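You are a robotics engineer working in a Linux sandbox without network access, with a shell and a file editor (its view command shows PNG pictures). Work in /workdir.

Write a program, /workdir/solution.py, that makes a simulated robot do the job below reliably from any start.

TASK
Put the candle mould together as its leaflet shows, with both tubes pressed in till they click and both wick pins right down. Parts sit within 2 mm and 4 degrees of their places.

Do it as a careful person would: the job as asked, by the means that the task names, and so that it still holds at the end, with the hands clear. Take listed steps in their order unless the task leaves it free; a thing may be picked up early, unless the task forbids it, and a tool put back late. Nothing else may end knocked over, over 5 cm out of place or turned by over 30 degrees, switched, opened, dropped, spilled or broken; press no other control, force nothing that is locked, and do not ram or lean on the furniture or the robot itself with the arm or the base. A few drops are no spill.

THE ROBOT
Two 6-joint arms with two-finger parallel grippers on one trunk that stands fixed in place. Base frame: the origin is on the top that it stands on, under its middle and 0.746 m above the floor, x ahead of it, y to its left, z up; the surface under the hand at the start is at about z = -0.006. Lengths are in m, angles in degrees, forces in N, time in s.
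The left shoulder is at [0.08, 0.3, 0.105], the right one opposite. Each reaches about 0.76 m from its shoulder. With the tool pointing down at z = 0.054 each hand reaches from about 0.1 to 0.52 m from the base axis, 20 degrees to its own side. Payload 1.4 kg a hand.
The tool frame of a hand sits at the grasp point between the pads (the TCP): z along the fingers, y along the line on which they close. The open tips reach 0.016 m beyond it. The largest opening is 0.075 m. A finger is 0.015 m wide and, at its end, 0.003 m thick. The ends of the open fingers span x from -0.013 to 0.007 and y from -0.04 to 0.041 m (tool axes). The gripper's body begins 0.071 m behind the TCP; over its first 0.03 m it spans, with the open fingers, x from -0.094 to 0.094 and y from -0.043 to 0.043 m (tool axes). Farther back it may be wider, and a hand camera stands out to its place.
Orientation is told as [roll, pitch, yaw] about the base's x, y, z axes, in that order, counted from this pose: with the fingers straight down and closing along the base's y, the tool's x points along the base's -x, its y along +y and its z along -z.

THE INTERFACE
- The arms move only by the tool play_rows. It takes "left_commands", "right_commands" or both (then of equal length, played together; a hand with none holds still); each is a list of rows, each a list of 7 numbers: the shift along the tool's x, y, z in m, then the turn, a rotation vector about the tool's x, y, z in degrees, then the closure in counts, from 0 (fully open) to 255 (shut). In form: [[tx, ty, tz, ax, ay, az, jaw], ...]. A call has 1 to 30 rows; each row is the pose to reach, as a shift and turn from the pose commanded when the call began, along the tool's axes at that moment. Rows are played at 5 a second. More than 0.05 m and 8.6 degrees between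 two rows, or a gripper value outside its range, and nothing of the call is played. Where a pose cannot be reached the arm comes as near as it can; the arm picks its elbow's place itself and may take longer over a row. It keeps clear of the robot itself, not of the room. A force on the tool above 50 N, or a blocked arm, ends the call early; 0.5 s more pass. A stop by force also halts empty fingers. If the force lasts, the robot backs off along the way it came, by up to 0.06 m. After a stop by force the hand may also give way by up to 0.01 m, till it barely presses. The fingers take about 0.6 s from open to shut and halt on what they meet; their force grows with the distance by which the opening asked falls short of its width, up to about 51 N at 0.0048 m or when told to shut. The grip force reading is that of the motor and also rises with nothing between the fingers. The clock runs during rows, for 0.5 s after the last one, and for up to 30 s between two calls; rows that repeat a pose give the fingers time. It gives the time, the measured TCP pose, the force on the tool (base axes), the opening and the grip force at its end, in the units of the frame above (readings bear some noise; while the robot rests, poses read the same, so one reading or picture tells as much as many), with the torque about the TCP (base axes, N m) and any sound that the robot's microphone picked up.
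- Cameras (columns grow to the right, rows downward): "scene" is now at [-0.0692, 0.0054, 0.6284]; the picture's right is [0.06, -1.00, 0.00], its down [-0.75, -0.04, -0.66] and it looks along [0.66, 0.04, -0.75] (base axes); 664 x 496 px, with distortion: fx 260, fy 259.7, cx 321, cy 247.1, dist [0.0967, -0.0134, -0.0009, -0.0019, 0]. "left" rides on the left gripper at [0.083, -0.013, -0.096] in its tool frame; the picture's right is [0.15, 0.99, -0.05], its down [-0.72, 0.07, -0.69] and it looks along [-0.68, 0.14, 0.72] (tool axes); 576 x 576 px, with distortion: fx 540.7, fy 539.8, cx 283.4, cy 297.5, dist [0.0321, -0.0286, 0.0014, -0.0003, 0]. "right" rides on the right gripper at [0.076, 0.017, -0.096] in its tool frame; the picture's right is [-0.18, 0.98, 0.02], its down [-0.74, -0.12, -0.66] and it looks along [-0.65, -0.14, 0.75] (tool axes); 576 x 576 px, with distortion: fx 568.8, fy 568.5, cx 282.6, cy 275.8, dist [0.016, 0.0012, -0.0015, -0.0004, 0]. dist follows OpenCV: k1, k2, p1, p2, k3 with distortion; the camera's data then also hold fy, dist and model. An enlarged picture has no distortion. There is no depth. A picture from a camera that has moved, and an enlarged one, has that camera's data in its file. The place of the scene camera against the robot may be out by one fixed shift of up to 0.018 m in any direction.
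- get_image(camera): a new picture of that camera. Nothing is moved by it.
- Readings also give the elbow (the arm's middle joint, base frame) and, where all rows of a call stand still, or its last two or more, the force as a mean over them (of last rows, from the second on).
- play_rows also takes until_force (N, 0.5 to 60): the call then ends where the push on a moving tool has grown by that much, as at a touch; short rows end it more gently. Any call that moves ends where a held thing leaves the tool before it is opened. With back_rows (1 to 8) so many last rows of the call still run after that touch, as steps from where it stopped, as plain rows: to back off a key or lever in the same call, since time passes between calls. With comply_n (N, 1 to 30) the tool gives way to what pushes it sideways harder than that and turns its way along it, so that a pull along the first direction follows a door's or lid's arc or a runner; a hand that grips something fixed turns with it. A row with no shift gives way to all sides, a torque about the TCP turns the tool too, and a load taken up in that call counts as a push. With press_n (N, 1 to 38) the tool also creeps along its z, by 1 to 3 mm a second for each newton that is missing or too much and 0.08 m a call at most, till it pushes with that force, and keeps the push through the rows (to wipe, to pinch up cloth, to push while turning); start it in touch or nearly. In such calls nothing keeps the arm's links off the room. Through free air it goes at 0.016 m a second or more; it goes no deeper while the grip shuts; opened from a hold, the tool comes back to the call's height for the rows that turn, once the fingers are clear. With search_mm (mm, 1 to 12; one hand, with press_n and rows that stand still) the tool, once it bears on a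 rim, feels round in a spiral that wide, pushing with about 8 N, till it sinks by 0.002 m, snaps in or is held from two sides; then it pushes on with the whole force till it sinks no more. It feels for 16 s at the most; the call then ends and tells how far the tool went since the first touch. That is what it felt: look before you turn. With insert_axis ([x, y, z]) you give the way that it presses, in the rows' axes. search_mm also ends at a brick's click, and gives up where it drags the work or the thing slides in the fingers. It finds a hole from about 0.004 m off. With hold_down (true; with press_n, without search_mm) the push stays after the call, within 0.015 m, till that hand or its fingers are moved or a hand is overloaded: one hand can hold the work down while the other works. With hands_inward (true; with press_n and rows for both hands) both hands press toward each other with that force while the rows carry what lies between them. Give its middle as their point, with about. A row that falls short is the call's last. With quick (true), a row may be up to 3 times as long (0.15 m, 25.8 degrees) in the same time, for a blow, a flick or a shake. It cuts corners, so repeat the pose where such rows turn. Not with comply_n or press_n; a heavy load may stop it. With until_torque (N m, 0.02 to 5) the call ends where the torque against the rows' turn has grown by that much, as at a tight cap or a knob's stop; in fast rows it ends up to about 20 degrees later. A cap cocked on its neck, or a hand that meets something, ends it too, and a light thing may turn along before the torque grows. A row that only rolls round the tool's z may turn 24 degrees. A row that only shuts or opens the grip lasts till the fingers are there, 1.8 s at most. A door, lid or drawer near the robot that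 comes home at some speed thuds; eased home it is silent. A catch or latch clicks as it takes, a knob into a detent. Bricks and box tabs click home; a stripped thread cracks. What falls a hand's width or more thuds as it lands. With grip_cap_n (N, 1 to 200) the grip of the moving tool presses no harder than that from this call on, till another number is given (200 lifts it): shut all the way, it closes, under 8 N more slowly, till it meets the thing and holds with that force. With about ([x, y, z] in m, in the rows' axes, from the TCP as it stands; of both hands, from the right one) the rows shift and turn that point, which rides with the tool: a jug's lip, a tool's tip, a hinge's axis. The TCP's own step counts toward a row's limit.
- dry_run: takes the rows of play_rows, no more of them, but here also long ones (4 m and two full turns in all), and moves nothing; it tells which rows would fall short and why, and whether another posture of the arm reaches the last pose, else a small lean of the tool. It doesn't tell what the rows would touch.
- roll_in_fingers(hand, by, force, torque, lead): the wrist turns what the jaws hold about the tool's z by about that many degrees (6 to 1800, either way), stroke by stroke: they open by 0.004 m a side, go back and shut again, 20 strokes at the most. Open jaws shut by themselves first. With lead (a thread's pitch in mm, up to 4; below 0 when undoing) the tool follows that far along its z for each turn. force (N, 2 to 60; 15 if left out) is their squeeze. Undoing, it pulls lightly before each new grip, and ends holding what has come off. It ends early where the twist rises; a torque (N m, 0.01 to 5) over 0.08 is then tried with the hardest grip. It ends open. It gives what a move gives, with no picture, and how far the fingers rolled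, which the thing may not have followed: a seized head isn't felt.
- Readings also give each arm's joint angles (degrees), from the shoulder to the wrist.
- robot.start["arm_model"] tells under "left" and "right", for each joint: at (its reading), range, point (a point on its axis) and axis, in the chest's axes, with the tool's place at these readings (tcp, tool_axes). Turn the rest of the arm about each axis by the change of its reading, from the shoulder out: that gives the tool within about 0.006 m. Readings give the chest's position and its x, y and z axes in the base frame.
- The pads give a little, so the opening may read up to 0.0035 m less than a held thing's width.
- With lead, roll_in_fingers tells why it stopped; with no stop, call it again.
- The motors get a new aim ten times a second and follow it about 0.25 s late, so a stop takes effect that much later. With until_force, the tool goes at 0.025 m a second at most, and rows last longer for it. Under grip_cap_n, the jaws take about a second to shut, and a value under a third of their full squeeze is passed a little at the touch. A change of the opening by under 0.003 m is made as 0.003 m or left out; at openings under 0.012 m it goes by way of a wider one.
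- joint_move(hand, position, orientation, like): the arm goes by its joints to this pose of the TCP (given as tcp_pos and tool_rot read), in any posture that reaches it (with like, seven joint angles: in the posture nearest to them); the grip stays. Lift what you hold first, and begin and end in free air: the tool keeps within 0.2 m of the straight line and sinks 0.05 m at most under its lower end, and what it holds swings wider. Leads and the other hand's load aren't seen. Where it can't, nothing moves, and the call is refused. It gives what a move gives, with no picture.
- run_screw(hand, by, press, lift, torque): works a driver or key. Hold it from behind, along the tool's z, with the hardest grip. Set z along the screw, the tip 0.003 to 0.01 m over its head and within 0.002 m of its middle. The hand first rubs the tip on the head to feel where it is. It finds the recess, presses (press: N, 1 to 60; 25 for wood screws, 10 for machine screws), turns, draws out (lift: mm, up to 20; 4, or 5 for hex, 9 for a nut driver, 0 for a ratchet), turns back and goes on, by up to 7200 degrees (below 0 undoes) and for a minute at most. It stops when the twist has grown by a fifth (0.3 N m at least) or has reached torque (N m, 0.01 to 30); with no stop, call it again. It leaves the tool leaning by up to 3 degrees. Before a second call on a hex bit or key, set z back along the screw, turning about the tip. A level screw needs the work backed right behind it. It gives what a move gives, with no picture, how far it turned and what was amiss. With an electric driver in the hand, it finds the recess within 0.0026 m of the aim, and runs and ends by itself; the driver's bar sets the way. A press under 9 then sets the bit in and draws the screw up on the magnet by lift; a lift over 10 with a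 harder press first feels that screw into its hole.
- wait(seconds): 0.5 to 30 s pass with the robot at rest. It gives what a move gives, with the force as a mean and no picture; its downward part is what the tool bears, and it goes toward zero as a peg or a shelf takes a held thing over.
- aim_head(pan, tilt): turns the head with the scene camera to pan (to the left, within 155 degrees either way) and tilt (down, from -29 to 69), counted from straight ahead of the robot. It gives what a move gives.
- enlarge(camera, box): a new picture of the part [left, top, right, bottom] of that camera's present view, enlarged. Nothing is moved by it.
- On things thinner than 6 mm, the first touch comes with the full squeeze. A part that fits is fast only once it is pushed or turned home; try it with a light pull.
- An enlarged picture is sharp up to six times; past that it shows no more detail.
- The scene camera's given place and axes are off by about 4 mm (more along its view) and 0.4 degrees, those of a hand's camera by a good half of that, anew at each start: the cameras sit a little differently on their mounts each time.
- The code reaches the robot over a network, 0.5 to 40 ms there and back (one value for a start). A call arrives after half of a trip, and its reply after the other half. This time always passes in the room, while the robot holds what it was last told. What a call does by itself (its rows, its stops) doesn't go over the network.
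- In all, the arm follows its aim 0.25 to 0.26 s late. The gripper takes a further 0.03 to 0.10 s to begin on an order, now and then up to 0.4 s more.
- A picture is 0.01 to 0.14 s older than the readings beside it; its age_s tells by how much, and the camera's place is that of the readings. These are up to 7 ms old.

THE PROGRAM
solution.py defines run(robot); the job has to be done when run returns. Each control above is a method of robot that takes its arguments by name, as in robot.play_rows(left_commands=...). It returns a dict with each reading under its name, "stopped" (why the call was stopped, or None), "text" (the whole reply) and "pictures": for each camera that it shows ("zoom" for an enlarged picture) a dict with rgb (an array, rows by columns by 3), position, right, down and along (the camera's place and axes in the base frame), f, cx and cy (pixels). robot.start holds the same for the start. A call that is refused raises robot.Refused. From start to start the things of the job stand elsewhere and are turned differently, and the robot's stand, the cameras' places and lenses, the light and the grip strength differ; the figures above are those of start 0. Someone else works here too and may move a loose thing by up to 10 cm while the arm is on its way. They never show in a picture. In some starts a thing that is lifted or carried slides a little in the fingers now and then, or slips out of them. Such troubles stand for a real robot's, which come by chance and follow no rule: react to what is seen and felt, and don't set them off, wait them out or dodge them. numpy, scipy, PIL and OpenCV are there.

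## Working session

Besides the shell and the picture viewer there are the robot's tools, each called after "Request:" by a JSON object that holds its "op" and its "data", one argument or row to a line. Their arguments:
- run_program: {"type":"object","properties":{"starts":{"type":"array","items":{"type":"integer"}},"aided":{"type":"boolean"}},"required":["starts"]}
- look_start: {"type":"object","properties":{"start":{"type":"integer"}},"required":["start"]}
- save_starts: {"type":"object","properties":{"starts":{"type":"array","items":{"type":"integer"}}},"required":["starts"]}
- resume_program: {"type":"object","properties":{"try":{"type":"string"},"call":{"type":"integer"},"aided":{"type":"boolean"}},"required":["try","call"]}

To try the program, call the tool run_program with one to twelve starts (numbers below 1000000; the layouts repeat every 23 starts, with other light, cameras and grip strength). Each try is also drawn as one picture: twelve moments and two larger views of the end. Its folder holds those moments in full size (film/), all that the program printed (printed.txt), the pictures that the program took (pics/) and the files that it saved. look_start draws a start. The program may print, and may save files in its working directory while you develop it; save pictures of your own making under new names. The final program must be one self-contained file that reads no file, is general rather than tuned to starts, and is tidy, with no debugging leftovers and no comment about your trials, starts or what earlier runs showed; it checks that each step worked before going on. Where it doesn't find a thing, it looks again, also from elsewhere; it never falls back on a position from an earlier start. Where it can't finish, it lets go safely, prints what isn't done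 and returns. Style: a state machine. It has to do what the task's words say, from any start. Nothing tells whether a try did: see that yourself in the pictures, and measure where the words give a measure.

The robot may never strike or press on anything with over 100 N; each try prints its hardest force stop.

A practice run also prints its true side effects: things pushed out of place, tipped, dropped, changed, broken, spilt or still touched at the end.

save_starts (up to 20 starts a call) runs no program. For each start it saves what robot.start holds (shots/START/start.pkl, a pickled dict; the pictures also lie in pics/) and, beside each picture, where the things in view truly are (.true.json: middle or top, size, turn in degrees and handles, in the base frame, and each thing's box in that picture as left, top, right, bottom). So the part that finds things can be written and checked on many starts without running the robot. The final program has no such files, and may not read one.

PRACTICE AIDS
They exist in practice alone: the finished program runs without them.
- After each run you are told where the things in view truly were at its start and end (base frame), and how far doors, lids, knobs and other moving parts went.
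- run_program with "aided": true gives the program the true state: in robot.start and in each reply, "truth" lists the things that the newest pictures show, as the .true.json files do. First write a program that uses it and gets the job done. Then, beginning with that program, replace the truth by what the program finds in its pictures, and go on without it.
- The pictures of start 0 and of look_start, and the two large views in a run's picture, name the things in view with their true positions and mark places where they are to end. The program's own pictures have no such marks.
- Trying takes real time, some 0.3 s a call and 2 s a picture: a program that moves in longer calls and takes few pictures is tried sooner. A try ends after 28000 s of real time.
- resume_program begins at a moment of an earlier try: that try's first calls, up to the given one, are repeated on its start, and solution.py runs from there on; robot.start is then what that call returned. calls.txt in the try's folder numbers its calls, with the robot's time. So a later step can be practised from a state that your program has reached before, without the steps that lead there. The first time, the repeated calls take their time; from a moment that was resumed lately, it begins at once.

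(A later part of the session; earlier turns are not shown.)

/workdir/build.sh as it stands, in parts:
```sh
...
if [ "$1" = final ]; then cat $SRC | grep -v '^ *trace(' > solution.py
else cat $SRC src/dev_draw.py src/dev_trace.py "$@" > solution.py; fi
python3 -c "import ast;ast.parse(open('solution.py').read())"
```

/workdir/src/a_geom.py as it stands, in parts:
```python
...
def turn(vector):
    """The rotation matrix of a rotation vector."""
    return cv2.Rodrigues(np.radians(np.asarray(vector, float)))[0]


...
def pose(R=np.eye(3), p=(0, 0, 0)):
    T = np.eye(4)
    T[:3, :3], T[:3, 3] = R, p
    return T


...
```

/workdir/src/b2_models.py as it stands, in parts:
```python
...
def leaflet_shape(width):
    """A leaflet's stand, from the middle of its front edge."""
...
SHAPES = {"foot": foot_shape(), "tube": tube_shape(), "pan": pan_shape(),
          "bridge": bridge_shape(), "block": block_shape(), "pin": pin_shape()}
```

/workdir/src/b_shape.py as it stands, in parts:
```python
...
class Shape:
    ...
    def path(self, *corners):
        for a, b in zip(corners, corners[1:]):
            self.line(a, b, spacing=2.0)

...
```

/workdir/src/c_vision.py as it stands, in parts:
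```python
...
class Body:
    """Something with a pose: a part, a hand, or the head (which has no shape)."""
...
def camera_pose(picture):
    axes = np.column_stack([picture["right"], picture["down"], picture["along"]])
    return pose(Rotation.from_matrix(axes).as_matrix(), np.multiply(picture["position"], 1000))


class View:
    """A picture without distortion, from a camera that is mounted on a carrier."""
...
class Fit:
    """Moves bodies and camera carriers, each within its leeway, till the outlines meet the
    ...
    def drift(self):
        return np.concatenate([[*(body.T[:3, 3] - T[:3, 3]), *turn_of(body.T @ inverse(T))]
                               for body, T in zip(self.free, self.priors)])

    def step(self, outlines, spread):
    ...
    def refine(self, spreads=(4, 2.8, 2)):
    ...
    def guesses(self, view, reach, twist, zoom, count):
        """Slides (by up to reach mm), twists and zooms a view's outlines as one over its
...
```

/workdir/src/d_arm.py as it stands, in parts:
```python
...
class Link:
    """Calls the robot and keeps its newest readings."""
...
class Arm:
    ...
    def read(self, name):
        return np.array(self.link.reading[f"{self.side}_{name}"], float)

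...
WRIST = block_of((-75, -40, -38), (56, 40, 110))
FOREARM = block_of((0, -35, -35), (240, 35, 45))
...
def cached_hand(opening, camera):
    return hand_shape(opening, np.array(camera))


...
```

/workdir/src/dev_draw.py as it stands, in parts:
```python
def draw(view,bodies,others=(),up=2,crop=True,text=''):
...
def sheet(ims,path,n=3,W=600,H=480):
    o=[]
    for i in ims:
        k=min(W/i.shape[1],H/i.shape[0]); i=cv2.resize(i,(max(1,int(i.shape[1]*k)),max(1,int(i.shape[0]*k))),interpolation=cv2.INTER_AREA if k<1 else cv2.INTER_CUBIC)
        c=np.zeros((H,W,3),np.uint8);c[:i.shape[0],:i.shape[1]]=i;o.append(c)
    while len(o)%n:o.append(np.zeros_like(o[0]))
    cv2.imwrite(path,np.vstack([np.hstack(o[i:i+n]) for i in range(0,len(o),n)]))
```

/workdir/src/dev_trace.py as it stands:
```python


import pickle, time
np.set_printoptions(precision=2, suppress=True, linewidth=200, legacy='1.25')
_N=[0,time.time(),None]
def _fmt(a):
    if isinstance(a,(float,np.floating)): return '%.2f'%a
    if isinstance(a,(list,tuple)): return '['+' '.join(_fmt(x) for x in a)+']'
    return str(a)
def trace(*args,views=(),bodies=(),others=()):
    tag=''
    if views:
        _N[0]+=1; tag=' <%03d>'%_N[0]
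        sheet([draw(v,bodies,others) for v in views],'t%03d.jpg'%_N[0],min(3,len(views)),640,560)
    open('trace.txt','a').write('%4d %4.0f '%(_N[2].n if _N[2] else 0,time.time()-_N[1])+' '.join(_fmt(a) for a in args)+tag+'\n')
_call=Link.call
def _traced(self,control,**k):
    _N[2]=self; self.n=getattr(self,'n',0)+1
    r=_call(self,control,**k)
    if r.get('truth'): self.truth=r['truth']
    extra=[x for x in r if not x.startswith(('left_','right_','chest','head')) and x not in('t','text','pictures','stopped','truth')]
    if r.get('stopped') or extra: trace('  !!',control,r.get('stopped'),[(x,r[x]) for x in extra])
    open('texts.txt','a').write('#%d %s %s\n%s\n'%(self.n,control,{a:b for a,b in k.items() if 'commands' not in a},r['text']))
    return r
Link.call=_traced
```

```bash
cd /workdir && cat runs/011_start0/trace.txt
```

```text
   0    0 == prepare
   1    2   !! play_rows None [[left joints allow a turn about the tool's z of [130.00 -130.00]]]
   2    3   !! play_rows None [[right joints allow a turn about the tool's z of [130.00 -130.00]]]
   4    4   !! get_image None [[taken ]]
   5    5   !! enlarge None [[2.32 times; it has an f, cx and cy of its own ]]
   6   10   !! enlarge None [[6.01 times; it has an f, cx and cy of its own ]]
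   7   11   !! enlarge None [[6.01 times; it has an f, cx and cy of its own ]]
   7   11 confirm foot 0.88 [302.38  72.91   0.  ] <001>
   8   11   !! enlarge None [[2.32 times; it has an f, cx and cy of its own ]]
   9   13   !! enlarge None [[6.08 times; it has an f, cx and cy of its own ]]
   9   13 confirm tube 0.82 [299.   280.88  -0.  ] <002>
  10   13   !! enlarge None [[6.09 times; it has an f, cx and cy of its own ]]
  10   13 confirm tube 0.82 [198.46 170.48   0.  ] <003>
  11   14   !! enlarge None [[6.01 times; it has an f, cx and cy of its own ]]
  11   14 confirm block 0.81 [402.54  81.2   -0.  ] <004>
  12   16   !! enlarge None [[6.10 times; it has an f, cx and cy of its own ]]
  12   16 confirm pan 0.88 [417.84 265.73   0.01] <005>
  13   17   !! enlarge None [[6.08 times; it has an f, cx and cy of its own ]]
  13   17 confirm bridge 0.90 [366.96 -43.9   -0.  ] <006>
  13   18 == calibrate
  13   18 travel left 1 0.00 [94.48 84.97] [ 41.18 -34.78 114.75  77.08  97.25 -73.4 ]
  14   21   !! play_rows None [[left joints allow a turn about the tool's z of [40.00 -220.00]]]
  15   22   !! get_image None [[taken ]]
  15   22 tour 0.15 1210 [-0.86 -3.01  0.08  0.78 -0.57 -0.47]
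  15   22 travel left 1 0.00 [84.52 112.20] [ 35.14 -18.75  99.51  82.65  72.41  44.62]
  16   25   !! play_rows None [[left joints allow a turn about the tool's z of [180.00 -70.00]]]
  17   26   !! get_image None [[taken ]]
  17   27 tour 0.21 1292 [  3.16   1.15 -13.1   -1.24  -1.68   0.05]
  17   27 travel left 1 0.00 [107.80 84.55] [ 43.04 -41.25 120.28  66.66  78.36  73.54]
  18   28   !! play_rows None [[left joints allow a turn about the tool's z of [220.00 -40.00]]]
  19   28   !! get_image None [[taken ]]
  19   29 tour 0.25 1496 [ 3.03 -0.03 -8.93 -0.5  -1.61  0.09]
  19   29 travel left 1 0.00 [87.48 71.10] [ 82.97 -39.94 125.01  65.79 112.13  94.04]
  20   30   !! play_rows None [[left joints allow a turn about the tool's z of [240.00 -20.00]]]
  21   31   !! get_image None [[taken ]]
  21   32 tour 0.20 1240 [ 4.73  6.56 -5.31 -1.36 -0.48 -0.88]
  21   32 travel left 3 0.00 [71.18 69.11] [ 53.83   6.96  92.34  73.04  99.26 110.1 ]
  22   33   !! play_rows None [[left joints allow a turn about the tool's z of [240.00 0.00]]]
  23   34   !! get_image None [[taken ]]
  23   35 tour 0.52 653 [ 1.12 -6.7   1.27  1.15 -2.55 -0.43]
  23   35 travel left 5 0.00 [65.76 94.03] [-40.01 -19.08  95.57  73.51  90.    -0.  ]
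  24   38   !! play_rows None [[left joints allow a turn about the tool's z of [130.00 -130.00]]]
  24   38 travel right 1 0.00 [208.68 96.01] [ 64.37 -28.58 122.59  53.16 105.69 -67.25]
  25   41   !! play_rows None [[right joints allow a turn about the tool's z of [200.00 -50.00]]]
  26   41   !! play_rows None [[right joints allow a turn about the tool's z of [200.00 -50.00]]]
  27   42   !! get_image None [[taken ]]
  27   43 tour 0.42 1325 [ 4.08 11.55  8.29  4.07  0.4   2.95]
  27   43 travel right 1 0.00 [96.21 64.21] [ 50.71  20.37  75.8   75.47  81.36 -45.63]
  28   44   !! play_rows None [[right joints allow a turn about the tool's z of [170.00 -70.00]]]
  29   45   !! get_image None [[taken ]]
  29   46 tour 0.72 1151 [-4.58 10.87  8.41  3.77 -1.76  0.08]
  29   46 travel right 1 0.00 [64.28 105.96] [ 79.37  -2.01  93.14  77.22 111.13   0.22]
  30   47   !! play_rows None [[right joints allow a turn about the tool's z of [120.00 -120.00]]]
  31   48   !! get_image None [[taken ]]
  31   49 tour 0.77 1329 [-15.87  12.8    5.68   3.53   0.05  -0.01]
  31   49 travel right 1 0.00 [104.15 115.54] [ 54.92 -18.47 109.36  55.15  77.25  71.86]
  32   51   !! play_rows None [[right joints allow a turn about the tool's z of [40.00 -200.00]]]
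  33   52   !! get_image None [[taken ]]
  33   53 tour 0.52 997 [-2.79  3.25  5.43  4.35 -2.53  1.42]
  33   53 travel right 1 0.00 [117.67 61.94] [ 95.35  15.25  83.79  72.63 125.15 105.74]
  34   54   !! play_rows None [[right joints allow a turn about the tool's z of [10.00 -50.00]]]
  35   54   !! get_image None [[taken ]]
  35   55 tour 0.25 1243 [ 1.49 -1.22  0.49  0.29  0.13  0.07]
  35   56 travel right 5 0.00 [63.56 207.01] [-40.01 -19.07  95.55  73.52  89.99  -0.01]
  36   59   !! play_rows None [[right joints allow a turn about the tool's z of [110.00 -150.00]]]
  37   60   !! play_rows None [[right joints allow a turn about the tool's z of [130.00 -130.00]]]
  38   60   !! enlarge None [[6.01 times; it has an f, cx and cy of its own ]]
  39   60   !! enlarge None [[6.01 times; it has an f, cx and cy of its own ]]
  40   61   !! enlarge None [[6.03 times; it has an f, cx and cy of its own ]]
  41   61   !! enlarge None [[6.03 times; it has an f, cx and cy of its own ]]
  42   62   !! enlarge None [[6.10 times; it has an f, cx and cy of its own ]]
  43   62   !! enlarge None [[6.01 times; it has an f, cx and cy of its own ]]
  43   63 bundle 0.73 [ 0.    0.   -1.36 -0.23 -0.21  0.  ] <007>
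  43   63 calibrated 0.94 [[[ 0.67  0.    0.02 -1.36  2.02 -0.49] [-9.57 -5.8   3.6 ]] [[-0.62 -0.09 -0.14 -3.52 -1.01 -0.68] [-19.92  -1.25   2.57]]] rms [0.4  0.15 0.74 0.16 0.11 0.12]
  43   63 == choose
  43   67 chosen tube left 1.48 0.00 [34.00 0 14.00] 204
  43   67 == approach
  44   69   !! play_rows None [[left joints allow a turn about the tool's z of [130.00 -130.00]]]
  44   69 travel left 3 0.00 [91.78 20.64] [  3.6    3.62 103.76  73.97  87.99   3.19]
  45   70   !! play_rows None [[left joints allow a turn about the tool's z of [130.00 -120.00]]]
  45   70 == grasp
  46   71   !! get_image None [[taken ]]
  46   71 sight 0.81 [-3.14  2.14 -1.87] [ 0.9   0.33 -0.05] <008>
  47   71   !! play_rows None [[left joints allow a turn about the tool's z of [130.00 -120.00]]]
  48   73   !! play_rows None [[left joints allow a turn about the tool's z of [130.00 -120.00]]]
  49   73   !! get_image None [[taken ]]
  49   73 sight 0.78 [ 0.8  -0.75 -0.45] [ 0.24  0.07 -0.17] <009>
  49   73    off [ 1.03 -0.02  2.51] [-0.41  0.39  0.33]
  50   74   !! play_rows None [[left joints allow a turn about the tool's z of [130.00 -120.00]]]
  51   74   !! get_image None [[taken ]]
  51   74 sight 0.79 [-0.3  -0.15 -0.11] [ 0.03  0.05 -0.11] <010>
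  51   74    off [-0.1  -0.02 -0.48] [-0.05  0.05  0.13]
  52   75   !! play_rows None [[left joints allow a turn about the tool's z of [130.00 -120.00]]]
  52   75    gripped 37.10 39.04 50.9
  52   75 == lift
  53   77   !! play_rows None [[left joints allow a turn about the tool's z of [130.00 -120.00]]]
  54   77   !! get_image None [[taken ]]
  54   77 sight 0.71 [ 0.2   0.43 -0.04] [-0.01 -0.02  0.14] <011>
  54   77 == carry
  54   79 travel right 1 0.00 [215.56 134.82] [ 54.7  -15.13  96.89  68.32  77.43  41.26]
  55   82   !! play_rows None [[right joints allow a turn about the tool's z of [80.00 -170.00]]]
  55   83 travel left 5 0.00 [-0.26 -3.27] [35.87 18.32 89.36 73.73 87.94 12.37]
  56   86   !! play_rows None [[left joints allow a turn about the tool's z of [130.00 -110.00]]]
  56   86 == align
  57   86   !! enlarge None [[6.01 times; it has an f, cx and cy of its own ]]
  58   87   !! enlarge None [[1.13 times; it has an f, cx and cy of its own ]]
  59   88   !! enlarge None [[1.88 times; it has an f, cx and cy of its own ]]
  59   89 track tube 0.72 [0.71 0.71 0.76] [163 144 144] mould [0.84 0.75 0.77] <012>
  60   90   !! play_rows None [[left joints allow a turn about the tool's z of [140.00 -110.00]]]
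  61   91   !! enlarge None [[6.01 times; it has an f, cx and cy of its own ]]
  62   92   !! enlarge None [[1.08 times; it has an f, cx and cy of its own ]]
  63   92   !! enlarge None [[1.97 times; it has an f, cx and cy of its own ]]
  63   93 track tube 0.74 [0.72 0.73 0.78] [167 145 141] mould [0.81 0.71 0.75] <013>
  63   93    misfit [ 2.04 -0.26 17.36] [ 0.05 -0.31 -0.  ] [-1.1  0.9 -0.6] 37.10
  64   94   !! play_rows None [[left joints allow a turn about the tool's z of [140.00 -110.00]]]
  65   94   !! enlarge None [[6.01 times; it has an f, cx and cy of its own ]]
  66   95   !! enlarge None [[1.07 times; it has an f, cx and cy of its own ]]
  67   95   !! enlarge None [[1.99 times; it has an f, cx and cy of its own ]]
  67   96 track tube 0.72 [0.65 0.74 0.77] [163 144 143] mould [0.8  0.71 0.75] <014>
  67   96    misfit [ 0.68  0.49 13.4 ] [ 0.1  -0.04 -0.  ] [ 0.9 -0.3  2. ] 37.10
  67   96 == insert
  68   97   !! play_rows None [[left joints allow a turn about the tool's z of [140.00 -110.00]]]
  69   98   !! enlarge None [[6.01 times; it has an f, cx and cy of its own ]]
  70   98   !! enlarge None [[1.04 times; it has an f, cx and cy of its own ]]
  71   99   !! enlarge None [[2.05 times; it has an f, cx and cy of its own ]]
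  71  100 track tube 0.75 [0.78 0.73 0.75] [148 128 123] mould [0.84 0.7  0.77] <015>
  71  100    misfit [ 0.03 -0.27  4.17] [-0.14 -0.04 -0.  ] [1.  0.8 0.5] 37.10
  71  100 == press
  72  104   !! play_rows None [[left joints allow a turn about the tool's z of [140.00 -110.00]] [heard snap]]
  72  104 pressed [-1.05  0.16 -6.34] 0
  73  105   !! enlarge None [[6.01 times; it has an f, cx and cy of its own ]]
  74  105   !! enlarge None [[1.01 times; it has an f, cx and cy of its own ]]
  75  106   !! enlarge None [[2.05 times; it has an f, cx and cy of its own ]]
  75  107 track tube 0.73 [0.71 0.75 0.73] [136 126 113] mould [0.84 0.78 0.77] <016>
  75  107    misfit [0.   0.16 0.16] [-0.09  0.02 -0.  ] [ 1.5  0.8 26.2] 37.10
  75  107 == release
  76  109   !! play_rows None [[left joints allow a turn about the tool's z of [140.00 -110.00]]]
  77  110   !! play_rows None [[left joints allow a turn about the tool's z of [140.00 -110.00]]]
  78  111   !! enlarge None [[6.01 times; it has an f, cx and cy of its own ]]
  79  111   !! enlarge None [[1.02 times; it has an f, cx and cy of its own ]]
  80  112   !! enlarge None [[2.08 times; it has an f, cx and cy of its own ]]
  80  113 track tube 0.77 [0.78 0.79 0.75] [188 134 127] mould [0.83 0.66 0.77] <017>
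  80  113    misfit [-0.06  0.1   0.46] [ 0.01 -0.09  0.  ] [-2.7  0.9 -0.6] 56.20
  80  113 travel right 1 0.00 [69.43 216.22] [-39.39 -18.99  95.69  77.04  91.01   0.67]
  81  115   !! play_rows None [[right joints allow a turn about the tool's z of [130.00 -130.00]]]
  81  115 == survey
  81  116 travel left 3 6.55 [6.02 106.81] [-40.68 -19.08  95.56  74.87  87.98   0.48]
  82  118   !! play_rows None [[left joints allow a turn about the tool's z of [130.00 -120.00]]]
  83  119   !! enlarge None [[6.01 times; it has an f, cx and cy of its own ]]
  83  119 confirm foot 0.86 [298.1   69.61   0.01] <018>
  84  119   !! enlarge None [[6.03 times; it has an f, cx and cy of its own ]]
  84  119 confirm tube 0.85 [195.34 165.5    0.04] <019>
  85  120   !! enlarge None [[6.03 times; it has an f, cx and cy of its own ]]
  85  120 confirm block 0.80 [396.85  77.75  -0.02] <020>
  86  120   !! enlarge None [[6.10 times; it has an f, cx and cy of its own ]]
  86  120 confirm pan 0.88 [411.3  259.03   0.  ] <021>
  87  121   !! enlarge None [[6.01 times; it has an f, cx and cy of its own ]]
  87  121 confirm bridge 0.91 [361.98 -45.3    0.01] <022>
  88  122   !! enlarge None [[2.28 times; it has an f, cx and cy of its own ]]
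  89  123   !! enlarge None [[6.08 times; it has an f, cx and cy of its own ]]
  89  123 confirm pin 0.28 [460.63 370.21   5.56] <023>
  90  124   !! enlarge None [[6.08 times; it has an f, cx and cy of its own ]]
  90  124 confirm pin 0.27 [459.84 369.99   5.45] <024>
  90  124 == choose
  90  125 chosen tube left 1.69 0.00 [-34.00 0 14.00] 55
  90  125 == approach
  91  125   !! play_rows None [[left joints allow a turn about the tool's z of [130.00 -120.00]]]
  91  125 travel left 3 0.00 [102.97 20.64] [ 35.99  -8.28 115.15  74.5   88.    22.68]
  92  127   !! play_rows None [[left joints allow a turn about the tool's z of [150.00 -100.00]]]
  92  127 == grasp
  93  128   !! get_image None [[taken ]]
  93  128 sight 0.83 [-2.18  1.34 -1.12] [ 0.68  0.   -0.12] <025>
  94  129   !! play_rows None [[left joints allow a turn about the tool's z of [150.00 -100.00]]]
  95  130   !! play_rows None [[left joints allow a turn about the tool's z of [150.00 -100.00]]]
  96  130   !! get_image None [[taken ]]
  96  130 sight 0.79 [ 0.59 -1.   -0.62] [ 0.04 -0.05 -0.64] <026>
  96  130    off [-0.91  0.74  3.3 ] [-0.21  0.06  0.67]
  97  131   !! play_rows None [[left joints allow a turn about the tool's z of [150.00 -100.00]]]
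  98  131   !! get_image None [[taken ]]
  98  131 sight 0.79 [-0.1   0.37  0.28] [ 0.03  0.03 -0.55] <027>
  98  131    off [-0.25  0.23 -0.59] [ 0.17 -0.22  1.01]
  99  132   !! play_rows None [[left joints allow a turn about the tool's z of [150.00 -100.00]]]
  99  132    gripped 36.40 39.04 51.3
  99  132 == lift
 100  134   !! play_rows None [[left joints allow a turn about the tool's z of [150.00 -100.00]]]
 101  134   !! get_image None [[taken ]]
 101  134 sight 0.69 [-0.12  0.04  0.16] [0.18 0.01 0.04] <028>
 101  134 == carry
 101  136 travel right 1 0.00 [215.30 40.90] [ 63.4  -22.02 113.47  56.74  97.07  39.08]
 102  139   !! play_rows None [[right joints allow a turn about the tool's z of [80.00 -170.00]]]
 102  140 travel left 3 0.00 [2.46 -5.94] [44.21 29.55 73.43 78.59 87.97  6.56]
 103  144   !! play_rows None [[left joints allow a turn about the tool's z of [130.00 -110.00]]]
 103  144 == align
 104  144   !! enlarge None [[6.06 times; it has an f, cx and cy of its own ]]
 105  145   !! enlarge None [[1.00 times; it has an f, cx and cy of its own ]]
 106  146   !! enlarge None [[1.97 times; it has an f, cx and cy of its own ]]
 106  147 track tube 0.74 [0.78 0.73 0.71] [159 144 143] mould [0.83 0.75 0.78] <029>
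 107  149   !! play_rows None [[left joints allow a turn about the tool's z of [130.00 -110.00]]]
 108  149   !! enlarge None [[6.01 times; it has an f, cx and cy of its own ]]
 109  150   !! enlarge None [[1.00 times; it has an f, cx and cy of its own ]]
 110  151   !! enlarge None [[2.02 times; it has an f, cx and cy of its own ]]
 110  151 track tube 0.75 [0.75 0.76 0.74] [161 139 142] mould [0.79 0.7  0.78] <030>
 110  151    misfit [ 1.47  1.43 13.96] [ 0.25 -0.3   0.  ] [0.4 0.6 0.4] 36.40
 111  152   !! play_rows None [[left joints allow a turn about the tool's z of [130.00 -110.00]]]
 112  153   !! enlarge None [[6.01 times; it has an f, cx and cy of its own ]]
 113  153   !! enlarge None [[1.00 times; it has an f, cx and cy of its own ]]
 114  154   !! enlarge None [[2.02 times; it has an f, cx and cy of its own ]]
 114  155 track tube 0.68 [0.65 0.71 0.68] [162 142 145] mould [0.79 0.65 0.79] <031>
< truncated lines 209-222 >
...one [[left joints allow a turn about the tool's z of [130.00 -110.00]]]
 124  163   !! enlarge None [[6.01 times; it has an f, cx and cy of its own ]]
 125  163   !! enlarge None [[1.00 times; it has an f, cx and cy of its own ]]
 126  164   !! enlarge None [[2.02 times; it has an f, cx and cy of its own ]]
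 126  165 track tube 0.75 [0.76 0.76 0.74] [158 139 143] mould [0.8  0.71 0.79] <034>
 126  165    misfit [-1.21  0.52 12.11] [0.14 0.54 0.  ] [-0.1  0.9 -0.1] 36.40
 127  166   !! play_rows None [[left joints allow a turn about the tool's z of [130.00 -110.00]]]
 128  166   !! enlarge None [[6.01 times; it has an f, cx and cy of its own ]]
 129  167   !! enlarge None [[1.00 times; it has an f, cx and cy of its own ]]
 130  167   !! enlarge None [[2.02 times; it has an f, cx and cy of its own ]]
 130  168 track tube 0.75 [0.74 0.77 0.74] [160 142 141] mould [0.8  0.7  0.78] <035>
 130  168    misfit [-0.67 -1.07 12.78] [-0.05  0.24  0.  ] [ 0.7 -1.6 -0.7] 36.40
 131  169   !! play_rows None [[left joints allow a turn about the tool's z of [130.00 -110.00]]]
 132  169   !! enlarge None [[6.01 times; it has an f, cx and cy of its own ]]
 133  170   !! enlarge None [[1.00 times; it has an f, cx and cy of its own ]]
 134  171   !! enlarge None [[2.02 times; it has an f, cx and cy of its own ]]
 134  171 track tube 0.73 [0.7  0.75 0.73] [161 142 145] mould [0.79 0.64 0.78] <036>
 134  171    misfit [-0.19 -0.24 13.05] [0.12 0.08 0.  ] [-0.5  0.7 -1.6] 36.40
 134  171 == insert
 135  173   !! play_rows None [[left joints allow a turn about the tool's z of [130.00 -110.00]]]
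 136  173   !! enlarge None [[6.01 times; it has an f, cx and cy of its own ]]
 137  174   !! enlarge None [[1.00 times; it has an f, cx and cy of its own ]]
 138  175   !! enlarge None [[2.02 times; it has an f, cx and cy of its own ]]
 138  176 track tube 0.74 [0.71 0.74 0.77] [144 129 125] mould [0.81 0.71 0.79] <037>
 138  176    misfit [-0.21 -0.72  6.95] [-0.14  0.3  -0.  ] [ 1.7 -1.  -0.4] 36.40
 138  176 == press
 139  181   !! play_rows None [[left joints allow a turn about the tool's z of [130.00 -110.00]] [heard snap]]
 139  181 pressed [-0.15 -0.48 -9.17] 0
 140  181   !! enlarge None [[6.01 times; it has an f, cx and cy of its own ]]
 141  182   !! enlarge None [[1.00 times; it has an f, cx and cy of its own ]]
 142  183   !! enlarge None [[2.02 times; it has an f, cx and cy of its own ]]
 142  184 track tube 0.71 [0.66 0.73 0.73] [130 117 109] mould [0.8  0.7  0.78] <038>
 142  184    misfit [-0.17  0.09  0.23] [-0.16  0.05 -0.  ] [ 0.3  0.3 24.8] 36.40
 142  184 == release
 143  186   !! play_rows None [[left joints allow a turn about the tool's z of [130.00 -110.00]]]
 144  187   !! play_rows None [[left joints allow a turn about the tool's z of [130.00 -110.00]]]
 145  187   !! enlarge None [[6.01 times; it has an f, cx and cy of its own ]]
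 146  188   !! enlarge None [[1.00 times; it has an f, cx and cy of its own ]]
 147  189   !! enlarge None [[2.02 times; it has an f, cx and cy of its own ]]
 147  190 track tube 0.77 [0.78 0.78 0.72] [196 130 110] mould [0.83 0.7  0.79] <039>
 147  190    misfit [-0.16  0.19  0.24] [-0.06  0.09  0.  ] [ 0.5 -0.9 -0.5] 55.40
 147  190 travel right 1 0.00 [43.71 156.75] [-39.39 -18.99  95.69  77.04  91.01   0.67]
 148  193   !! play_rows None [[right joints allow a turn about the tool's z of [130.00 -130.00]]]
 148  193 == survey
 148  193 travel left 3 6.47 [3.81 106.81] [-40.68 -19.08  95.56  74.87  87.98   0.48]
 149  196   !! play_rows None [[left joints allow a turn about the tool's z of [130.00 -130.00]]]
 150  196   !! enlarge None [[6.01 times; it has an f, cx and cy of its own ]]
 150  196 confirm foot 0.86 [298.08  69.52   0.05] <040>
 151  197   !! enlarge None [[6.03 times; it has an f, cx and cy of its own ]]
 151  197 confirm block 0.80 [396.88  77.75  -0.02] <041>
 152  197   !! enlarge None [[6.10 times; it has an f, cx and cy of its own ]]
 152  197 confirm pan 0.89 [411.3  259.03   0.  ] <042>
 153  198   !! enlarge None [[6.01 times; it has an f, cx and cy of its own ]]
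 153  198 confirm bridge 0.91 [361.99 -45.3    0.  ] <043>
 154  199   !! enlarge None [[2.28 times; it has an f, cx and cy of its own ]]
 155  200   !! enlarge None [[6.08 times; it has an f, cx and cy of its own ]]
 155  200 confirm pin 0.28 [461.04 370.52   5.54] <044>
 156  201   !! enlarge None [[6.08 times; it has an f, cx and cy of its own ]]
 156  201 confirm pin 0.28 [460.8  370.13   5.54] <045>
 156  201 == choose
 156  201 chosen pan left 3.67 0.00 [0 0 88.00] 9
 156  201 == approach
 157  202   !! play_rows None [[left joints allow a turn about the tool's z of [130.00 -130.00]]]
 157  202 travel left 1 0.00 [110.21 24.50] [ 11.72  22.6   92.99  65.76  87.99 -78.65]
 158  204   !! play_rows None [[left joints allow a turn about the tool's z of [30.00 -210.00]]]
 158  204 == grasp
 159  205   !! get_image None [[taken ]]
 159  205 sight 0.83 [-1.41  0.21 -2.1 ] [ 0.96  0.35 -0.42] <046>
 160  206   !! play_rows None [[left joints allow a turn about the tool's z of [30.00 -210.00]]]
 161  207   !! play_rows None [[left joints allow a turn about the tool's z of [30.00 -210.00]]]
 162  208   !! get_image None [[taken ]]
 162  208 sight 0.82 [ 0.25 -0.77 -0.14] [ 0.22 -0.02 -0.06] <047>
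 162  208    off [ 0.47 -3.35  4.6 ] [0.57 0.66 0.03]
 163  209   !! play_rows None [[left joints allow a turn about the tool's z of [30.00 -210.00]]]
 164  209   !! get_image None [[taken ]]
 164  210 sight 0.83 [-0.02 -0.5  -0.01] [-0.02 -0.04 -0.01] <048>
 164  210    off [-0.75  0.35 -0.43] [-0.07 -0.05 -0.16]
 165  211   !! play_rows None [[left joints allow a turn about the tool's z of [30.00 -210.00]]]
 165  211    gripped 52.20 52.42 51.0
 165  211 == lift
 166  213   !! play_rows None [[left joints allow a turn about the tool's z of [30.00 -210.00]]]
 167  213   !! get_image None [[taken ]]
 167  214 sight 0.83 [-0.49  0.1   0.19] [ 0.08 -0.01 -0.15] <049>
 167  214 == carry
 167  216 travel right 1 0.00 [218.17 86.59] [ 24.61 -16.75 100.66  75.36  63.74 -74.51]
 168  223   !! play_rows None [[right joints allow a turn about the tool's z of [210.00 -40.00]]]
 168  223 travel left 3 0.00 [9.50 0.39] [ 46.01  21.05  81.73  78.55  87.81 -37.78]
 169  229   !! play_rows None [[left joints allow a turn about the tool's z of [80.00 -160.00]]]
 169  229 == align
 170  229   !! enlarge None [[6.01 times; it has an f, cx and cy of its own ]]
 171  230   !! enlarge None [[1.00 times; it has an f, cx and cy of its own ]]
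 172  231   !! enlarge None [[1.80 times; it has an f, cx and cy of its own ]]
 172  234 track pan 0.71 [0.68 0.76 0.66] [286 474 407] mould [0.79 0.63 0.7 ] <050>
 173  237   !! play_rows None [[left joints allow a turn about the tool's z of [80.00 -160.00]]]
 174  238   !! enlarge None [[6.01 times; it has an f, cx and cy of its own ]]
 175  238   !! enlarge None [[1.00 times; it has an f, cx and cy of its own ]]
 176  239   !! enlarge None [[1.92 times; it has an f, cx and cy of its own ]]
 176  240 track pan 0.77 [0.83 0.72 0.77] [288 469 409] mould [0.79 0.64 0.67] <051>
 176  240    misfit [-0.58 -0.78  9.7 ] [ 0.01 -0.25 -0.06] [ 0.1 -0.3 -0.5] 52.20
 177  241   !! play_rows None [[left joints allow a turn about the tool's z of [80.00 -160.00]]]
 178  242   !! enlarge None [[6.01 times; it has an f, cx and cy of its own ]]
 179  243   !! enlarge None [[1.00 times; it has an f, cx and cy of its own ]]
 180  243   !! enlarge None [[1.94 times; it has an f, cx and cy of its own ]]
 180  244 track pan 0.81 [0.83 0.79 0.81] [287 471 405] mould [0.8  0.68 0.65] <052>
 180  244    misfit [-1.23  0.07  7.86] [0.18 0.43 0.02] [-0.6  1.  -1.4] 52.20
 181  245   !! play_rows None [[left joints allow a turn about the tool's z of [80.00 -160.00]]]
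 182  246   !! enlarge None [[6.01 times; it has an f, cx and cy of its own ]]
 183  247   !! enlarge None [[1.00 times; it has an f, cx and cy of its own ]]
 184  248   !! enlarge None [[1.93 times; it has an f, cx and cy of its own ]]
 184  248 track pan 0.80 [0.81 0.8  0.8 ] [289 471 405] mould [0.79 0.67 0.66] <053>
 184  248    misfit [-1.03 -0.03  7.9 ] [0.15 0.34 0.03] [-2.   2.3 -1.2] 52.20
 185  250   !! play_rows None [[left joints allow a turn about the tool's z of [80.00 -160.00]]]
 186  250   !! enlarge None [[6.01 times; it has an f, cx and cy of its own ]]
 187  251   !! enlarge None [[1.00 times; it has an f, cx and cy of its own ]]
 188  252   !! enlarge None [[1.94 times; it has an f, cx and cy of its own ]]
 188  252 track pan 0.78 [0.83 0.76 0.78] [290 472 404] mould [0.8  0.66 0.67] <054>
 188  252    misfit [ 0.11 -1.23  7.74] [-0.12  0.11  0.03] [ 0.5 -0.7 -0.1] 52.20
 189  254   !! play_rows None [[left joints allow a turn about the tool's z of [80.00 -160.00]]]
 190  254   !! enlarge None [[6.01 times; it has an f, cx and cy of its own ]]
 191  255   !! enlarge None [[1.00 times; it has an f, cx and cy of its own ]]
 192  256   !! enlarge None [[1.94 times; it has an f, cx and cy of its own ]]
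 192  257 track pan 0.80 [0.83 0.78 0.8 ] [287 471 406] mould [0.79 0.65 0.67] <055>
 192  257    misfit [ 0.62 -0.39  7.8 ] [-0.12  0.16  0.14] [ 0.5 -0.4 -0.9] 52.20
 193  258   !! play_rows None [[left joints allow a turn about the tool's z of [80.00 -160.00]]]
 194  258   !! enlarge None [[6.01 times; it has an f, cx and cy of its own ]]
 195  259   !! enlarge None [[1.00 times; it has an f, cx and cy of its own ]]
 196  260   !! enlarge None [[1.93 times; it has an f, cx and cy of its own ]]
 196  261 track pan 0.80 [0.84 0.78 0.8 ] [289 472 401] mould [0.79 0.68 0.65] <056>
 196  261    misfit [-0.34  0.67  7.99] [0.17 0.36 0.15] [ 0.1  0.4 -0.4] 52.20
 196  261 == insert
 197  263   !! play_rows None [[left joints allow a turn about the tool's z of [80.00 -160.00]]]
 198  263   !! enlarge None [[6.01 times; it has an f, cx and cy of its own ]]
 199  264   !! enlarge None [[1.00 times; it has an f, cx and cy of its own ]]
 200  265   !! enlarge None [[2.00 times; it has an f, cx and cy of its own ]]
 200  267 track pan 0.82 [0.84 0.8  0.82] [275 432 355] mould [0.8  0.83 0.71] <057>
 200  267    misfit [0.66 0.38 1.54] [-0.06 -0.05  0.13] [ 1.5 -1.   0.3] 52.20
 200  267 == release
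 201  270   !! play_rows None [[left joints allow a turn about the tool's z of [80.00 -160.00]]]
 202  272   !! play_rows None [[left joints allow a turn about the tool's z of [80.00 -160.00]]]
 203  272   !! enlarge None [[6.01 times; it has an f, cx and cy of its own ]]
 204  273   !! enlarge None [[1.02 times; it has an f, cx and cy of its own ]]
 205  274   !! enlarge None [[1.99 times; it has an f, cx and cy of its own ]]
 205  276 track pan 0.83 [0.84 0.82 0.83] [357 392 484] mould [0.8  0.83 0.72] <058>
 205  276    misfit [0.61 0.44 0.4 ] [0.14 0.04 0.19] [ 0.2  1.4 -0.7] 68.00
 205  276 travel right 1 0.00 [53.72 158.89] [-39.39 -18.99  95.69  77.04  91.01   0.67]
 206  280   !! play_rows None [[right joints allow a turn about the tool's z of [130.00 -130.00]]]
 206  280 == survey
 206  280 travel left 1 0.00 [18.45 106.81] [-40.68 -19.08  95.56  74.87  87.98   0.48]
 207  282   !! play_rows None [[left joints allow a turn about the tool's z of [130.00 -130.00]]]
 208  283   !! enlarge None [[6.01 times; it has an f, cx and cy of its own ]]
 208  284 confirm foot 0.85 [297.97  69.52   0.06] <059>
 209  284   !! enlarge None [[6.03 times; it has an f, cx and cy of its own ]]
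 209  284 confirm block 0.68 [396.85  77.7   -0.02] <060>
 210  285   !! enlarge None [[6.01 times; it has an f, cx and cy of its own ]]
 210  285 confirm bridge 0.91 [361.99 -45.31   0.  ] <061>
 211  285   !! enlarge None [[2.28 times; it has an f, cx and cy of its own ]]
 212  287   !! enlarge None [[6.08 times; it has an f, cx and cy of its own ]]
 212  287 confirm pin 0.28 [461.03 370.58   5.51] <062>
 213  288   !! enlarge None [[6.08 times; it has an f, cx and cy of its own ]]
 213  288 confirm pin 0.28 [461.02 370.52   5.5 ] <063>
 213  288 == choose
 213  288 chosen bridge left 4.91 8.00 [0 0 96.50] 6
 213  288 == approach
 214  289   !! play_rows None [[left joints allow a turn about the tool's z of [130.00 -130.00]]]
 214  289 travel left 1 0.00 [106.55 12.38] [44.78 47.6  52.82 75.92 94.22 51.63]
 215  292   !! play_rows None [[left joints allow a turn about the tool's z of [170.00 -60.00]]]
 215  292 == grasp
 216  293   !! get_image None [[taken ]]
 216  293 sight 0.94 [-2.86 -3.2   0.39] [-0.28  0.44 -0.27] <064>
 217  294   !! play_rows None [[left joints allow a turn about the tool's z of [170.00 -60.00]]]
 218  296   !! play_rows None [[left joints allow a turn about the tool's z of [170.00 -60.00]]]
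 219  297   !! get_image None [[taken ]]
 219  297 sight 0.82 [-1.26 -5.86 -0.3 ] [ 1.27  0.36 -4.18] <065>
 219  297    off [ 9.68 -3.03 27.77] [-1.91  2.2   4.89]
 220  299   !! play_rows None [[left joints allow a turn about the tool's z of [170.00 -70.00]]]
 221  300   !! get_image None [[taken ]]
 221  300 sight 0.90 [-0.96 -0.89 -0.83] [ 0.78  0.3  -0.81] <066>
 221  300    off [11.02 -4.8  26.85] [-1.06  2.8   2.33]
 222  302   !! play_rows None [[left joints allow a turn about the tool's z of [170.00 -70.00]]]
 223  303   !! get_image None [[taken ]]
 223  303 sight 0.91 [-0.36 -0.76 -1.53] [ 0.1   0.16 -0.76] <067>
 223  303    off [10.98 -5.54 26.69] [-0.19  2.87  0.92]
 224  305   !! play_rows None [[left joints allow a turn about the tool's z of [170.00 -70.00]]]
 225  306   !! get_image None [[taken ]]
 225  306 sight 0.89 [-2.6   0.74 -6.08] [ 0.72  0.75 -0.86] <068>
 225  306    off [11.05 -5.36 26.48] [0.2  2.79 0.96]
 226  308   !! play_rows None [[left joints allow a turn about the tool's z of [170.00 -70.00]]]
 227  309   !! play_rows None [[left joints allow a turn about the tool's z of [170.00 -70.00]]]
 227  309    gripped 9.40 14.98 50.4
 227  309 == lift
 228  311   !! play_rows None [[left joints allow a turn about the tool's z of [170.00 -70.00]]]
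 229  312   !! get_image None [[taken ]]
 229  312 sight 0.91 [ 0.37 -3.16 -2.22] [ 0.35 -0.56 -2.54] <069>
 229  312 == carry
 229  313 travel right 1 0.00 [115.73 46.37] [ 24.6  -15.58  96.23  78.62  63.74 -74.53]
 230  320   !! play_rows None [[right joints allow a turn about the tool's z of [210.00 -40.00]]]
 230  320 travel left 3 0.00 [-12.01 12.07] [ 42.63  16.59  76.75  79.03  82.03 -37.92]
 231  326   !! play_rows None [[left joints allow a turn about the tool's z of [80.00 -160.00]]]
 231  326 == align
 232  327   !! enlarge None [[6.01 times; it has an f, cx and cy of its own ]]
 233  329   !! enlarge None [[1.00 times; it has an f, cx and cy of its own ]]
 234  330   !! enlarge None [[1.84 times; it has an f, cx and cy of its own ]]
 234  331 track bridge 0.43 [0.43] [178] mould [0.51 0.26 0.37] <070>
 235  338   !! play_rows None [[left joints allow a turn about the tool's z of [80.00 -160.00]]]
 235  338 SETBACK the bridge isn't between the fingers
```

```bash
cd /workdir && grep -A28 '^#72 ' runs/011_start0/texts.txt | cut -c1-400 | head -24; python3 - <<'EOF'
s=open('src/dev_trace.py').read()
a=s.index("    extra=[");b=s.index("    open('texts.txt'")
s=s[:a]+"    if r.get('stopped') or r.get('heard'): trace('  !!',control,r.get('stopped'),'heard:',r.get('heard'))\n"+s[b:]
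s=s.replace("        sheet([","        pickle.dump((_N[0],[(v.n,v.carrier.T,v.mount) for v in views],[_pack(b) for b in bodies],[_pack(b) for b in others if b not in bodies]),open('states.pkl','ab'))\n        0 and sheet([")
s+='''
def _pack(b): return (b.kind,b.T,b.size,getattr(b.shape,'key',None))
_view=Link.view
def _numbered(self,*a,**k):
    v=_view(self,*a,**k); v.n=self.n; return v
Link.view=_numbered
_hand=hand_shape
def hand_shape(o,c):
    s=_hand(o,c); s.key=(o,tuple(c)); return s
'''
open('src/dev_trace.py','w').write(s)
EOF
cat > dev.py <<'EOF'
# offline helpers: load(run, tag) -> views, bodies, others ; python3 dev.py RUN tag [tag...] draws v/a.jpg
import glob,json,sys,pickle,time,os
for f in['a_geom','b_shape','b2_models','c_vision','d_arm']+[os.path.basename(g)[:-3] for g in sorted(glob.glob('src/[efg]_*.py'))]+['dev_draw']: exec(compile(open(f'src/{f}.py').read(),f'src/{f}.py','exec'))
np.set_printoptions(precision=2,suppress=True,linewidth=200,legacy='1.25')
def trace(*a,**k): print(*a)
def folder(run): return sorted(glob.glob(f'runs/*{run}'))[-1]
def picture(run,n):
    f=glob.glob(folder(run)+'/pics/%03d_*.json'%n)[0];p=json.load(open(f));p['rgb']=cv2.imread(f[:-4]+'png')[...,::-1];return p
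def unpack(k,T,size,key):
    return Body(k,T,SHAPES.get(k) or(cached_hand(*key) if k=='hand' else {'wrist':WRIST,'forearm':FOREARM}.get(k) or leaflet_shape(400)),size)
def states(run):
    f=open(folder(run)+'/states.pkl','rb');S={}
    try:
        while 1: s=pickle.load(f);S[s[0]]=s[1:]
    except EOFError: return S
def load(run,tag):
    V,B,O=states(run)[tag];B=[unpack(*b) for b in B]
    return [View(picture(run,n),Body('cam',T),m) for n,T,m in V],B,B+[unpack(*b) for b in O]
if __name__=='__main__':
    ims=[]
    for t in sys.argv[2:]:
        V,B,O=load(sys.argv[1],int(t.rstrip('fp')));ims+=[draw(v,B[-1:] if t[-1]=='p' else B,O,text=t,crop=t[-1]!='f') for v in V]
    sheet(ims,'v/a.jpg',min(3,len(ims)),520,460)
EOF
cat runs/011_start0/pics/015_left.json | head -c 600; cat > t1.py <<'EOF'
exec(open('dev.py').read().split('if __name__')[0])
B=[Body(k,pose(turn(Z*a),(x,y,0)),SHAPES[k],.95) for k,x,y,a in[('foot',302.38,72.91,-85),('tube',299,280.88,0),('tube',198.46,170.48,0),('block',402.54,81.2,118),('pan',417.84,265.73,-92),('bridge',366.96,-43.9,6)]]
ims=[]
for n in(15,17,19):
    p=picture('011_start0',n);v=View(p,Body('c',camera_pose(p)),np.eye(4));ims.append(draw(v,B,B,crop=False))
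    f=Fit([(v,b) for b in B],{v.carrier:(10,3)},B)
    T=v.carrier.T
    for g in f.guesses(v,55,7,.07,3):
        v.carrier.T=T
        for _ in range(4):f.step(g,1000)
        d=f.drift();print(n,d,f.refine(),f.drift())
sheet(ims,'v/a.jpg',3,520,520)
EOF
python3 t1.py
```

```text
#72 play_rows {'press_n': 28, 'insert_axis': [-0.004219584492663385, -0.006387254781365574, 0.9999706986122479]}
t: 116.2
left_tcp_pos: [0.2955, 0.1066, 0.0715]
left_tool_rot: [-1.7, -0.5, -23.6]
left_ft_force: [1.5, 0.8, 26.2]
left_mean force: [1.78, 0.35, 19.86]
left_torque: [0.13, -0.02, 0.01]
left_width: 0.0371
left_gripper_force: 51.2
left_joint angles: [36.7, 16.7, 0.0, 97.6, 64.9, 88.4, 13.0]
left_elbow: [0.1371, 0.243, 0.358]
right_tcp_pos: [0.1708, -0.044, 0.2377]
right_tool_rot: [28.3, -15.3, 12.9]
right_ft_force: [0.4, 0.1, 1.0]
right_mean force: [0.29, 0.34, 0.57]
right_torque: [-0.02, -0.01, -0.02]
right_width: 0.0749
right_gripper_force: 0.0
right_joint angles: [53.7, -14.8, 0.0, 96.6, 68.4, 78.1, 40.1]
right_elbow: [0.0321, -0.3383, 0.36]
left joints allow a turn about the tool's z of: [140.0, -110.0]
chest position: [-0.0001, -0.0001, 0.105]
chest axes: [[1.0, 0.0, 0.0003], [0.0, 1.0, 0.0001], [-0.0003, -0.0001, 1.0]]
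head pan, tilt: [14.9, 56.0]
15 [ 0.29 -0.47 -0.15 -0.   -0.22 -0.04] 0.8619861275647868 [-1.46  1.35  3.27 -0.1  -0.17 -0.03]
15 [-22.69   0.47  29.8    0.16  -0.37   0.12] 0.8293746438343156 [-1.04  0.82  4.17 -0.06 -0.11 -0.02]
15 [-11.29   0.23  14.2   -1.64  -0.43   2.37] 0.856289364160553 [-1.37  1.4   3.45 -0.11 -0.16 -0.03]cat: runs/011_start0/pics/015_left.json: No such file or directory
Traceback (most recent call last):
  File "/workdir/t1.py", line 5, in <module>
    p=picture('011_start0',n);v=View(p,Body('c',camera_pose(p)),np.eye(4));ims.append(draw(v,B,B,crop=False))
  File "<string>", line 8, in picture
IndexError: list index out of range
```

View /workdir/v/a.jpg

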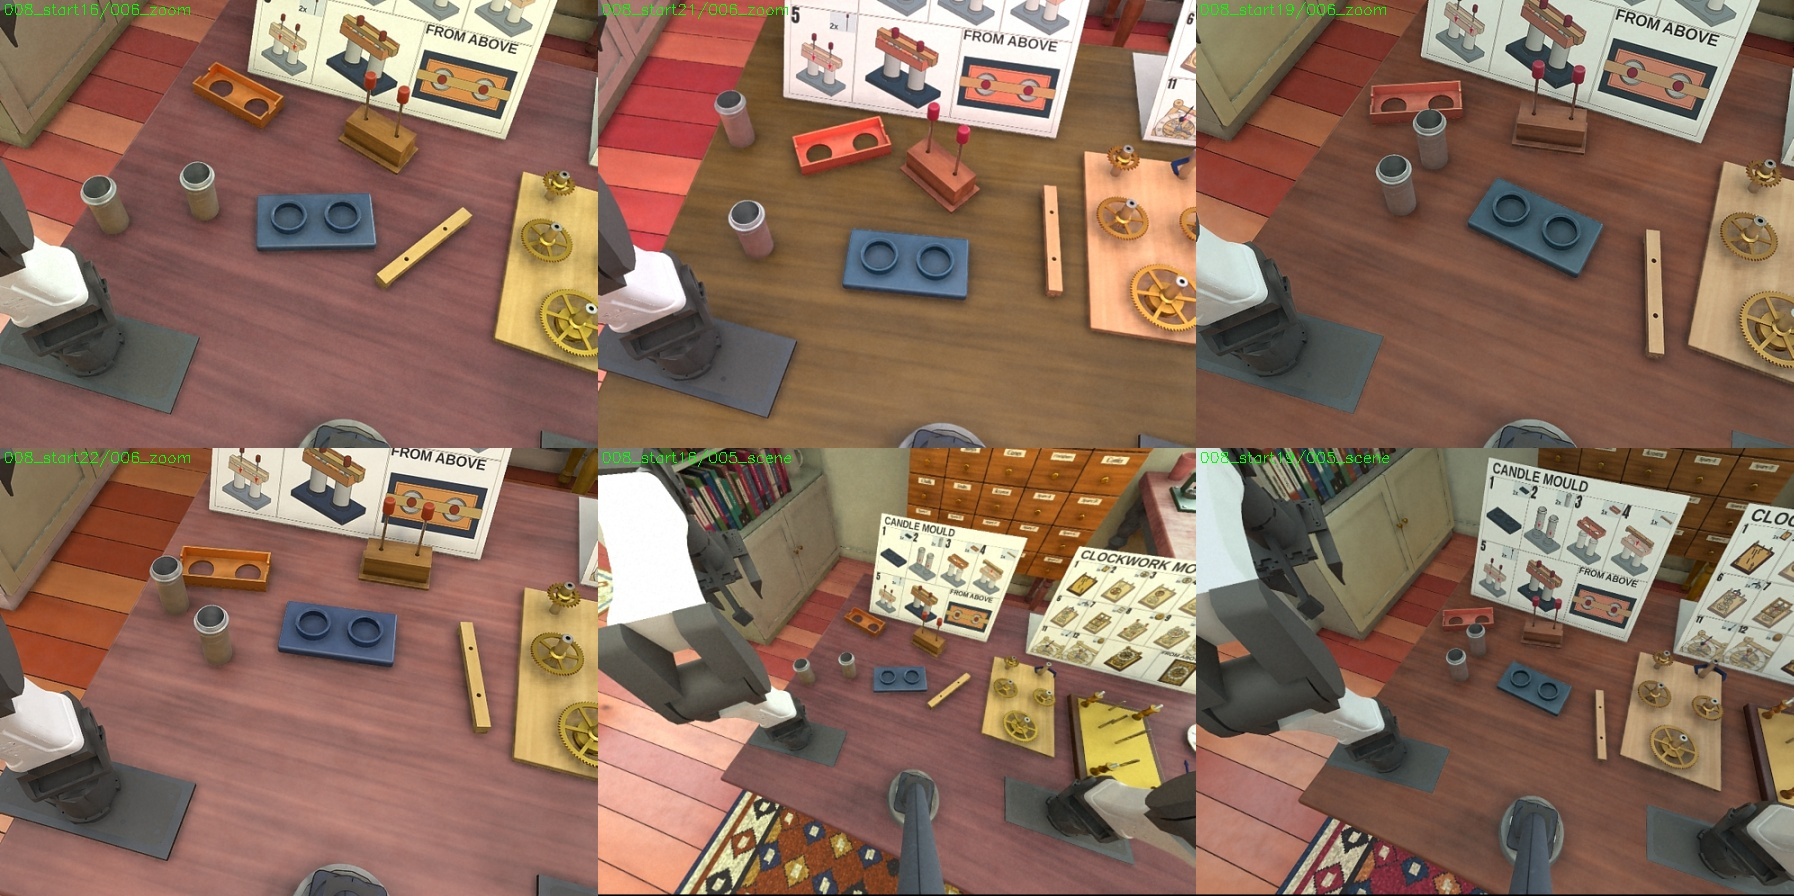

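```bash
cd /workdir && ls runs/011_start0/pics/*.png | sed 's/.*\///' | tr '\n' ' ' | head -c 1100; echo; ls runs/011_start0/pics/*.png | wc -l; sed -n '4,7p;15p' runs/011_start0/calls.txt | cut -c1-200; du -sh runs/011_start0; df -h /workdir | tail -1; cat runs/011_start0/pics/000_left.json | tr -d ' \n'
```

```text
000_left.png 000_right.png 000_scene.png 005_scene.png 006_zoom.png 007_zoom.png 008_zoom.png 009_zoom.png 010_zoom.png 011_zoom.png 012_zoom.png 014_zoom.png 015_zoom.png 018_left.png 021_left.png 023_left.png 026_left.png 028_left.png 034_right.png 036_right.png 039_right.png 042_right.png 044_right.png 048_zoom.png 049_zoom.png 050_zoom.png 051_zoom.png 052_zoom.png 053_zoom.png 057_left.png 061_left.png 063_left.png 067_left.png 071_zoom.png 072_zoom.png 073_zoom.png 076_zoom.png 077_zoom.png 078_zoom.png 080_zoom.png 081_zoom.png 082_zoom.png 084_zoom.png 085_zoom.png 086_zoom.png 089_zoom.png 090_zoom.png 091_zoom.png 094_zoom.png 095_zoom.png 096_zoom.png 100_zoom.png 101_zoom.png 102_zoom.png 103_zoom.png 104_zoom.png 106_zoom.png 107_zoom.png 108_zoom.png 112_left.png 115_left.png 117_left.png 121_left.png 125_zoom.png 126_zoom.png 127_zoom.png 129_zoom.png 130_zoom.png 131_zoom.png 133_zoom.png 134_zoom.png 135_zoom.png 137_zoom.png 138_zoom.png 139_zoom.png 141_zoom.png 142_zoom.png 143_zoom.png 146_zoom.png 147_zoom.png 148_zoom.png 150_zoom.png 151_zoom.png 152_zoom.png 
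149
4 8.0 s get_image
5 8.1 s enlarge
6 11.6 s enlarge
7 11.8 s enlarge
15 21.4 s get_image
80M	runs/011_start0
/dev/vda        252G  2.0G   80G   3% /
{"position":[0.3146,0.2825,0.2205],"right":[-0.1484,0.9877,0.0482],"down":[0.7363,0.0778,0.6722],"along":[0.6602,0.1352,-0.7388],"f":540.7,"cx":283.4,"cy":297.5,"fy":539.8,"dist":[0.0321,-0.0286,0.0014,-0.0003,0],"model":"radial","age_s":0.024}
```

```bash
cd /workdir && sed -i "s/    if r.get('truth'): self.truth=r\['truth'\]/    if r.get('truth'): self.truth=r['truth']\n    if control in('get_image','enlarge'): self.pics=getattr(self,'pics',0)+1/; s/v.n=self.n;/v.n=self.pics;/" src/dev_trace.py && sed -i "s|f=glob.glob(folder(run)+'/pics/%03d_\*.json'%n)\[0\]|f=sorted(glob.glob(folder(run)+'/pics/*.png'),key=lambda f:int(f.split('/')[-1].split('_')[0]))[n+2][:-3]+'json'|" dev.py && sed -i 's/for n in(15,17,19)/for n in(11,12,13)/' t1.py && python3 t1.py
```

```text
11 [-0.56  9.46  7.87 -2.3  -1.67 -0.5 ] 0.5554901148444937 [ 0.57  5.13  9.21 -1.43 -1.67 -0.61]
11 [-0.91  3.14  2.   -2.74  0.67  2.63] 0.7909937653094682 [-1.43 -1.24 12.72 -0.11 -2.1  -0.62]
11 [ 0.89 -3.64 -3.53 -0.8  -4.02 -2.18] 0.7286117295273047 [ 0.15 -0.61 11.57 -0.29 -1.96 -0.75]
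12 [-7.57  0.54  7.81  0.52 -2.87 -0.99] 0.6004186627959482 [-4.23 -0.85  5.19  0.37 -2.71 -0.69]
12 [ 1.11  1.33 -5.53 -0.77 -3.06 -0.45] 0.6020017141835193 [-4.21 -0.85  5.21  0.37 -2.7  -0.69]
12 [-17.97  -0.57  22.58  -0.35  -3.16  -0.05] 0.2708927227305749 [-12.45   4.82  25.65  -1.08  -2.36  -0.31]
13 [-7.58 -0.16  7.17  0.12 -2.71 -0.04] 0.642696409553684 [-5.24 -1.25  6.58  0.21 -2.57  0.01]
13 [ 3.    1.94 -5.81 -0.38 -3.12 -0.54] 0.6413799595150288 [-5.22 -1.25  6.6   0.21 -2.57  0.01]
13 [-19.28  -2.76  20.8   -1.51  -2.78   1.91] 0.3702855924995049 [-8.04 -1.77 22.98 -0.57 -1.31  0.84]
```

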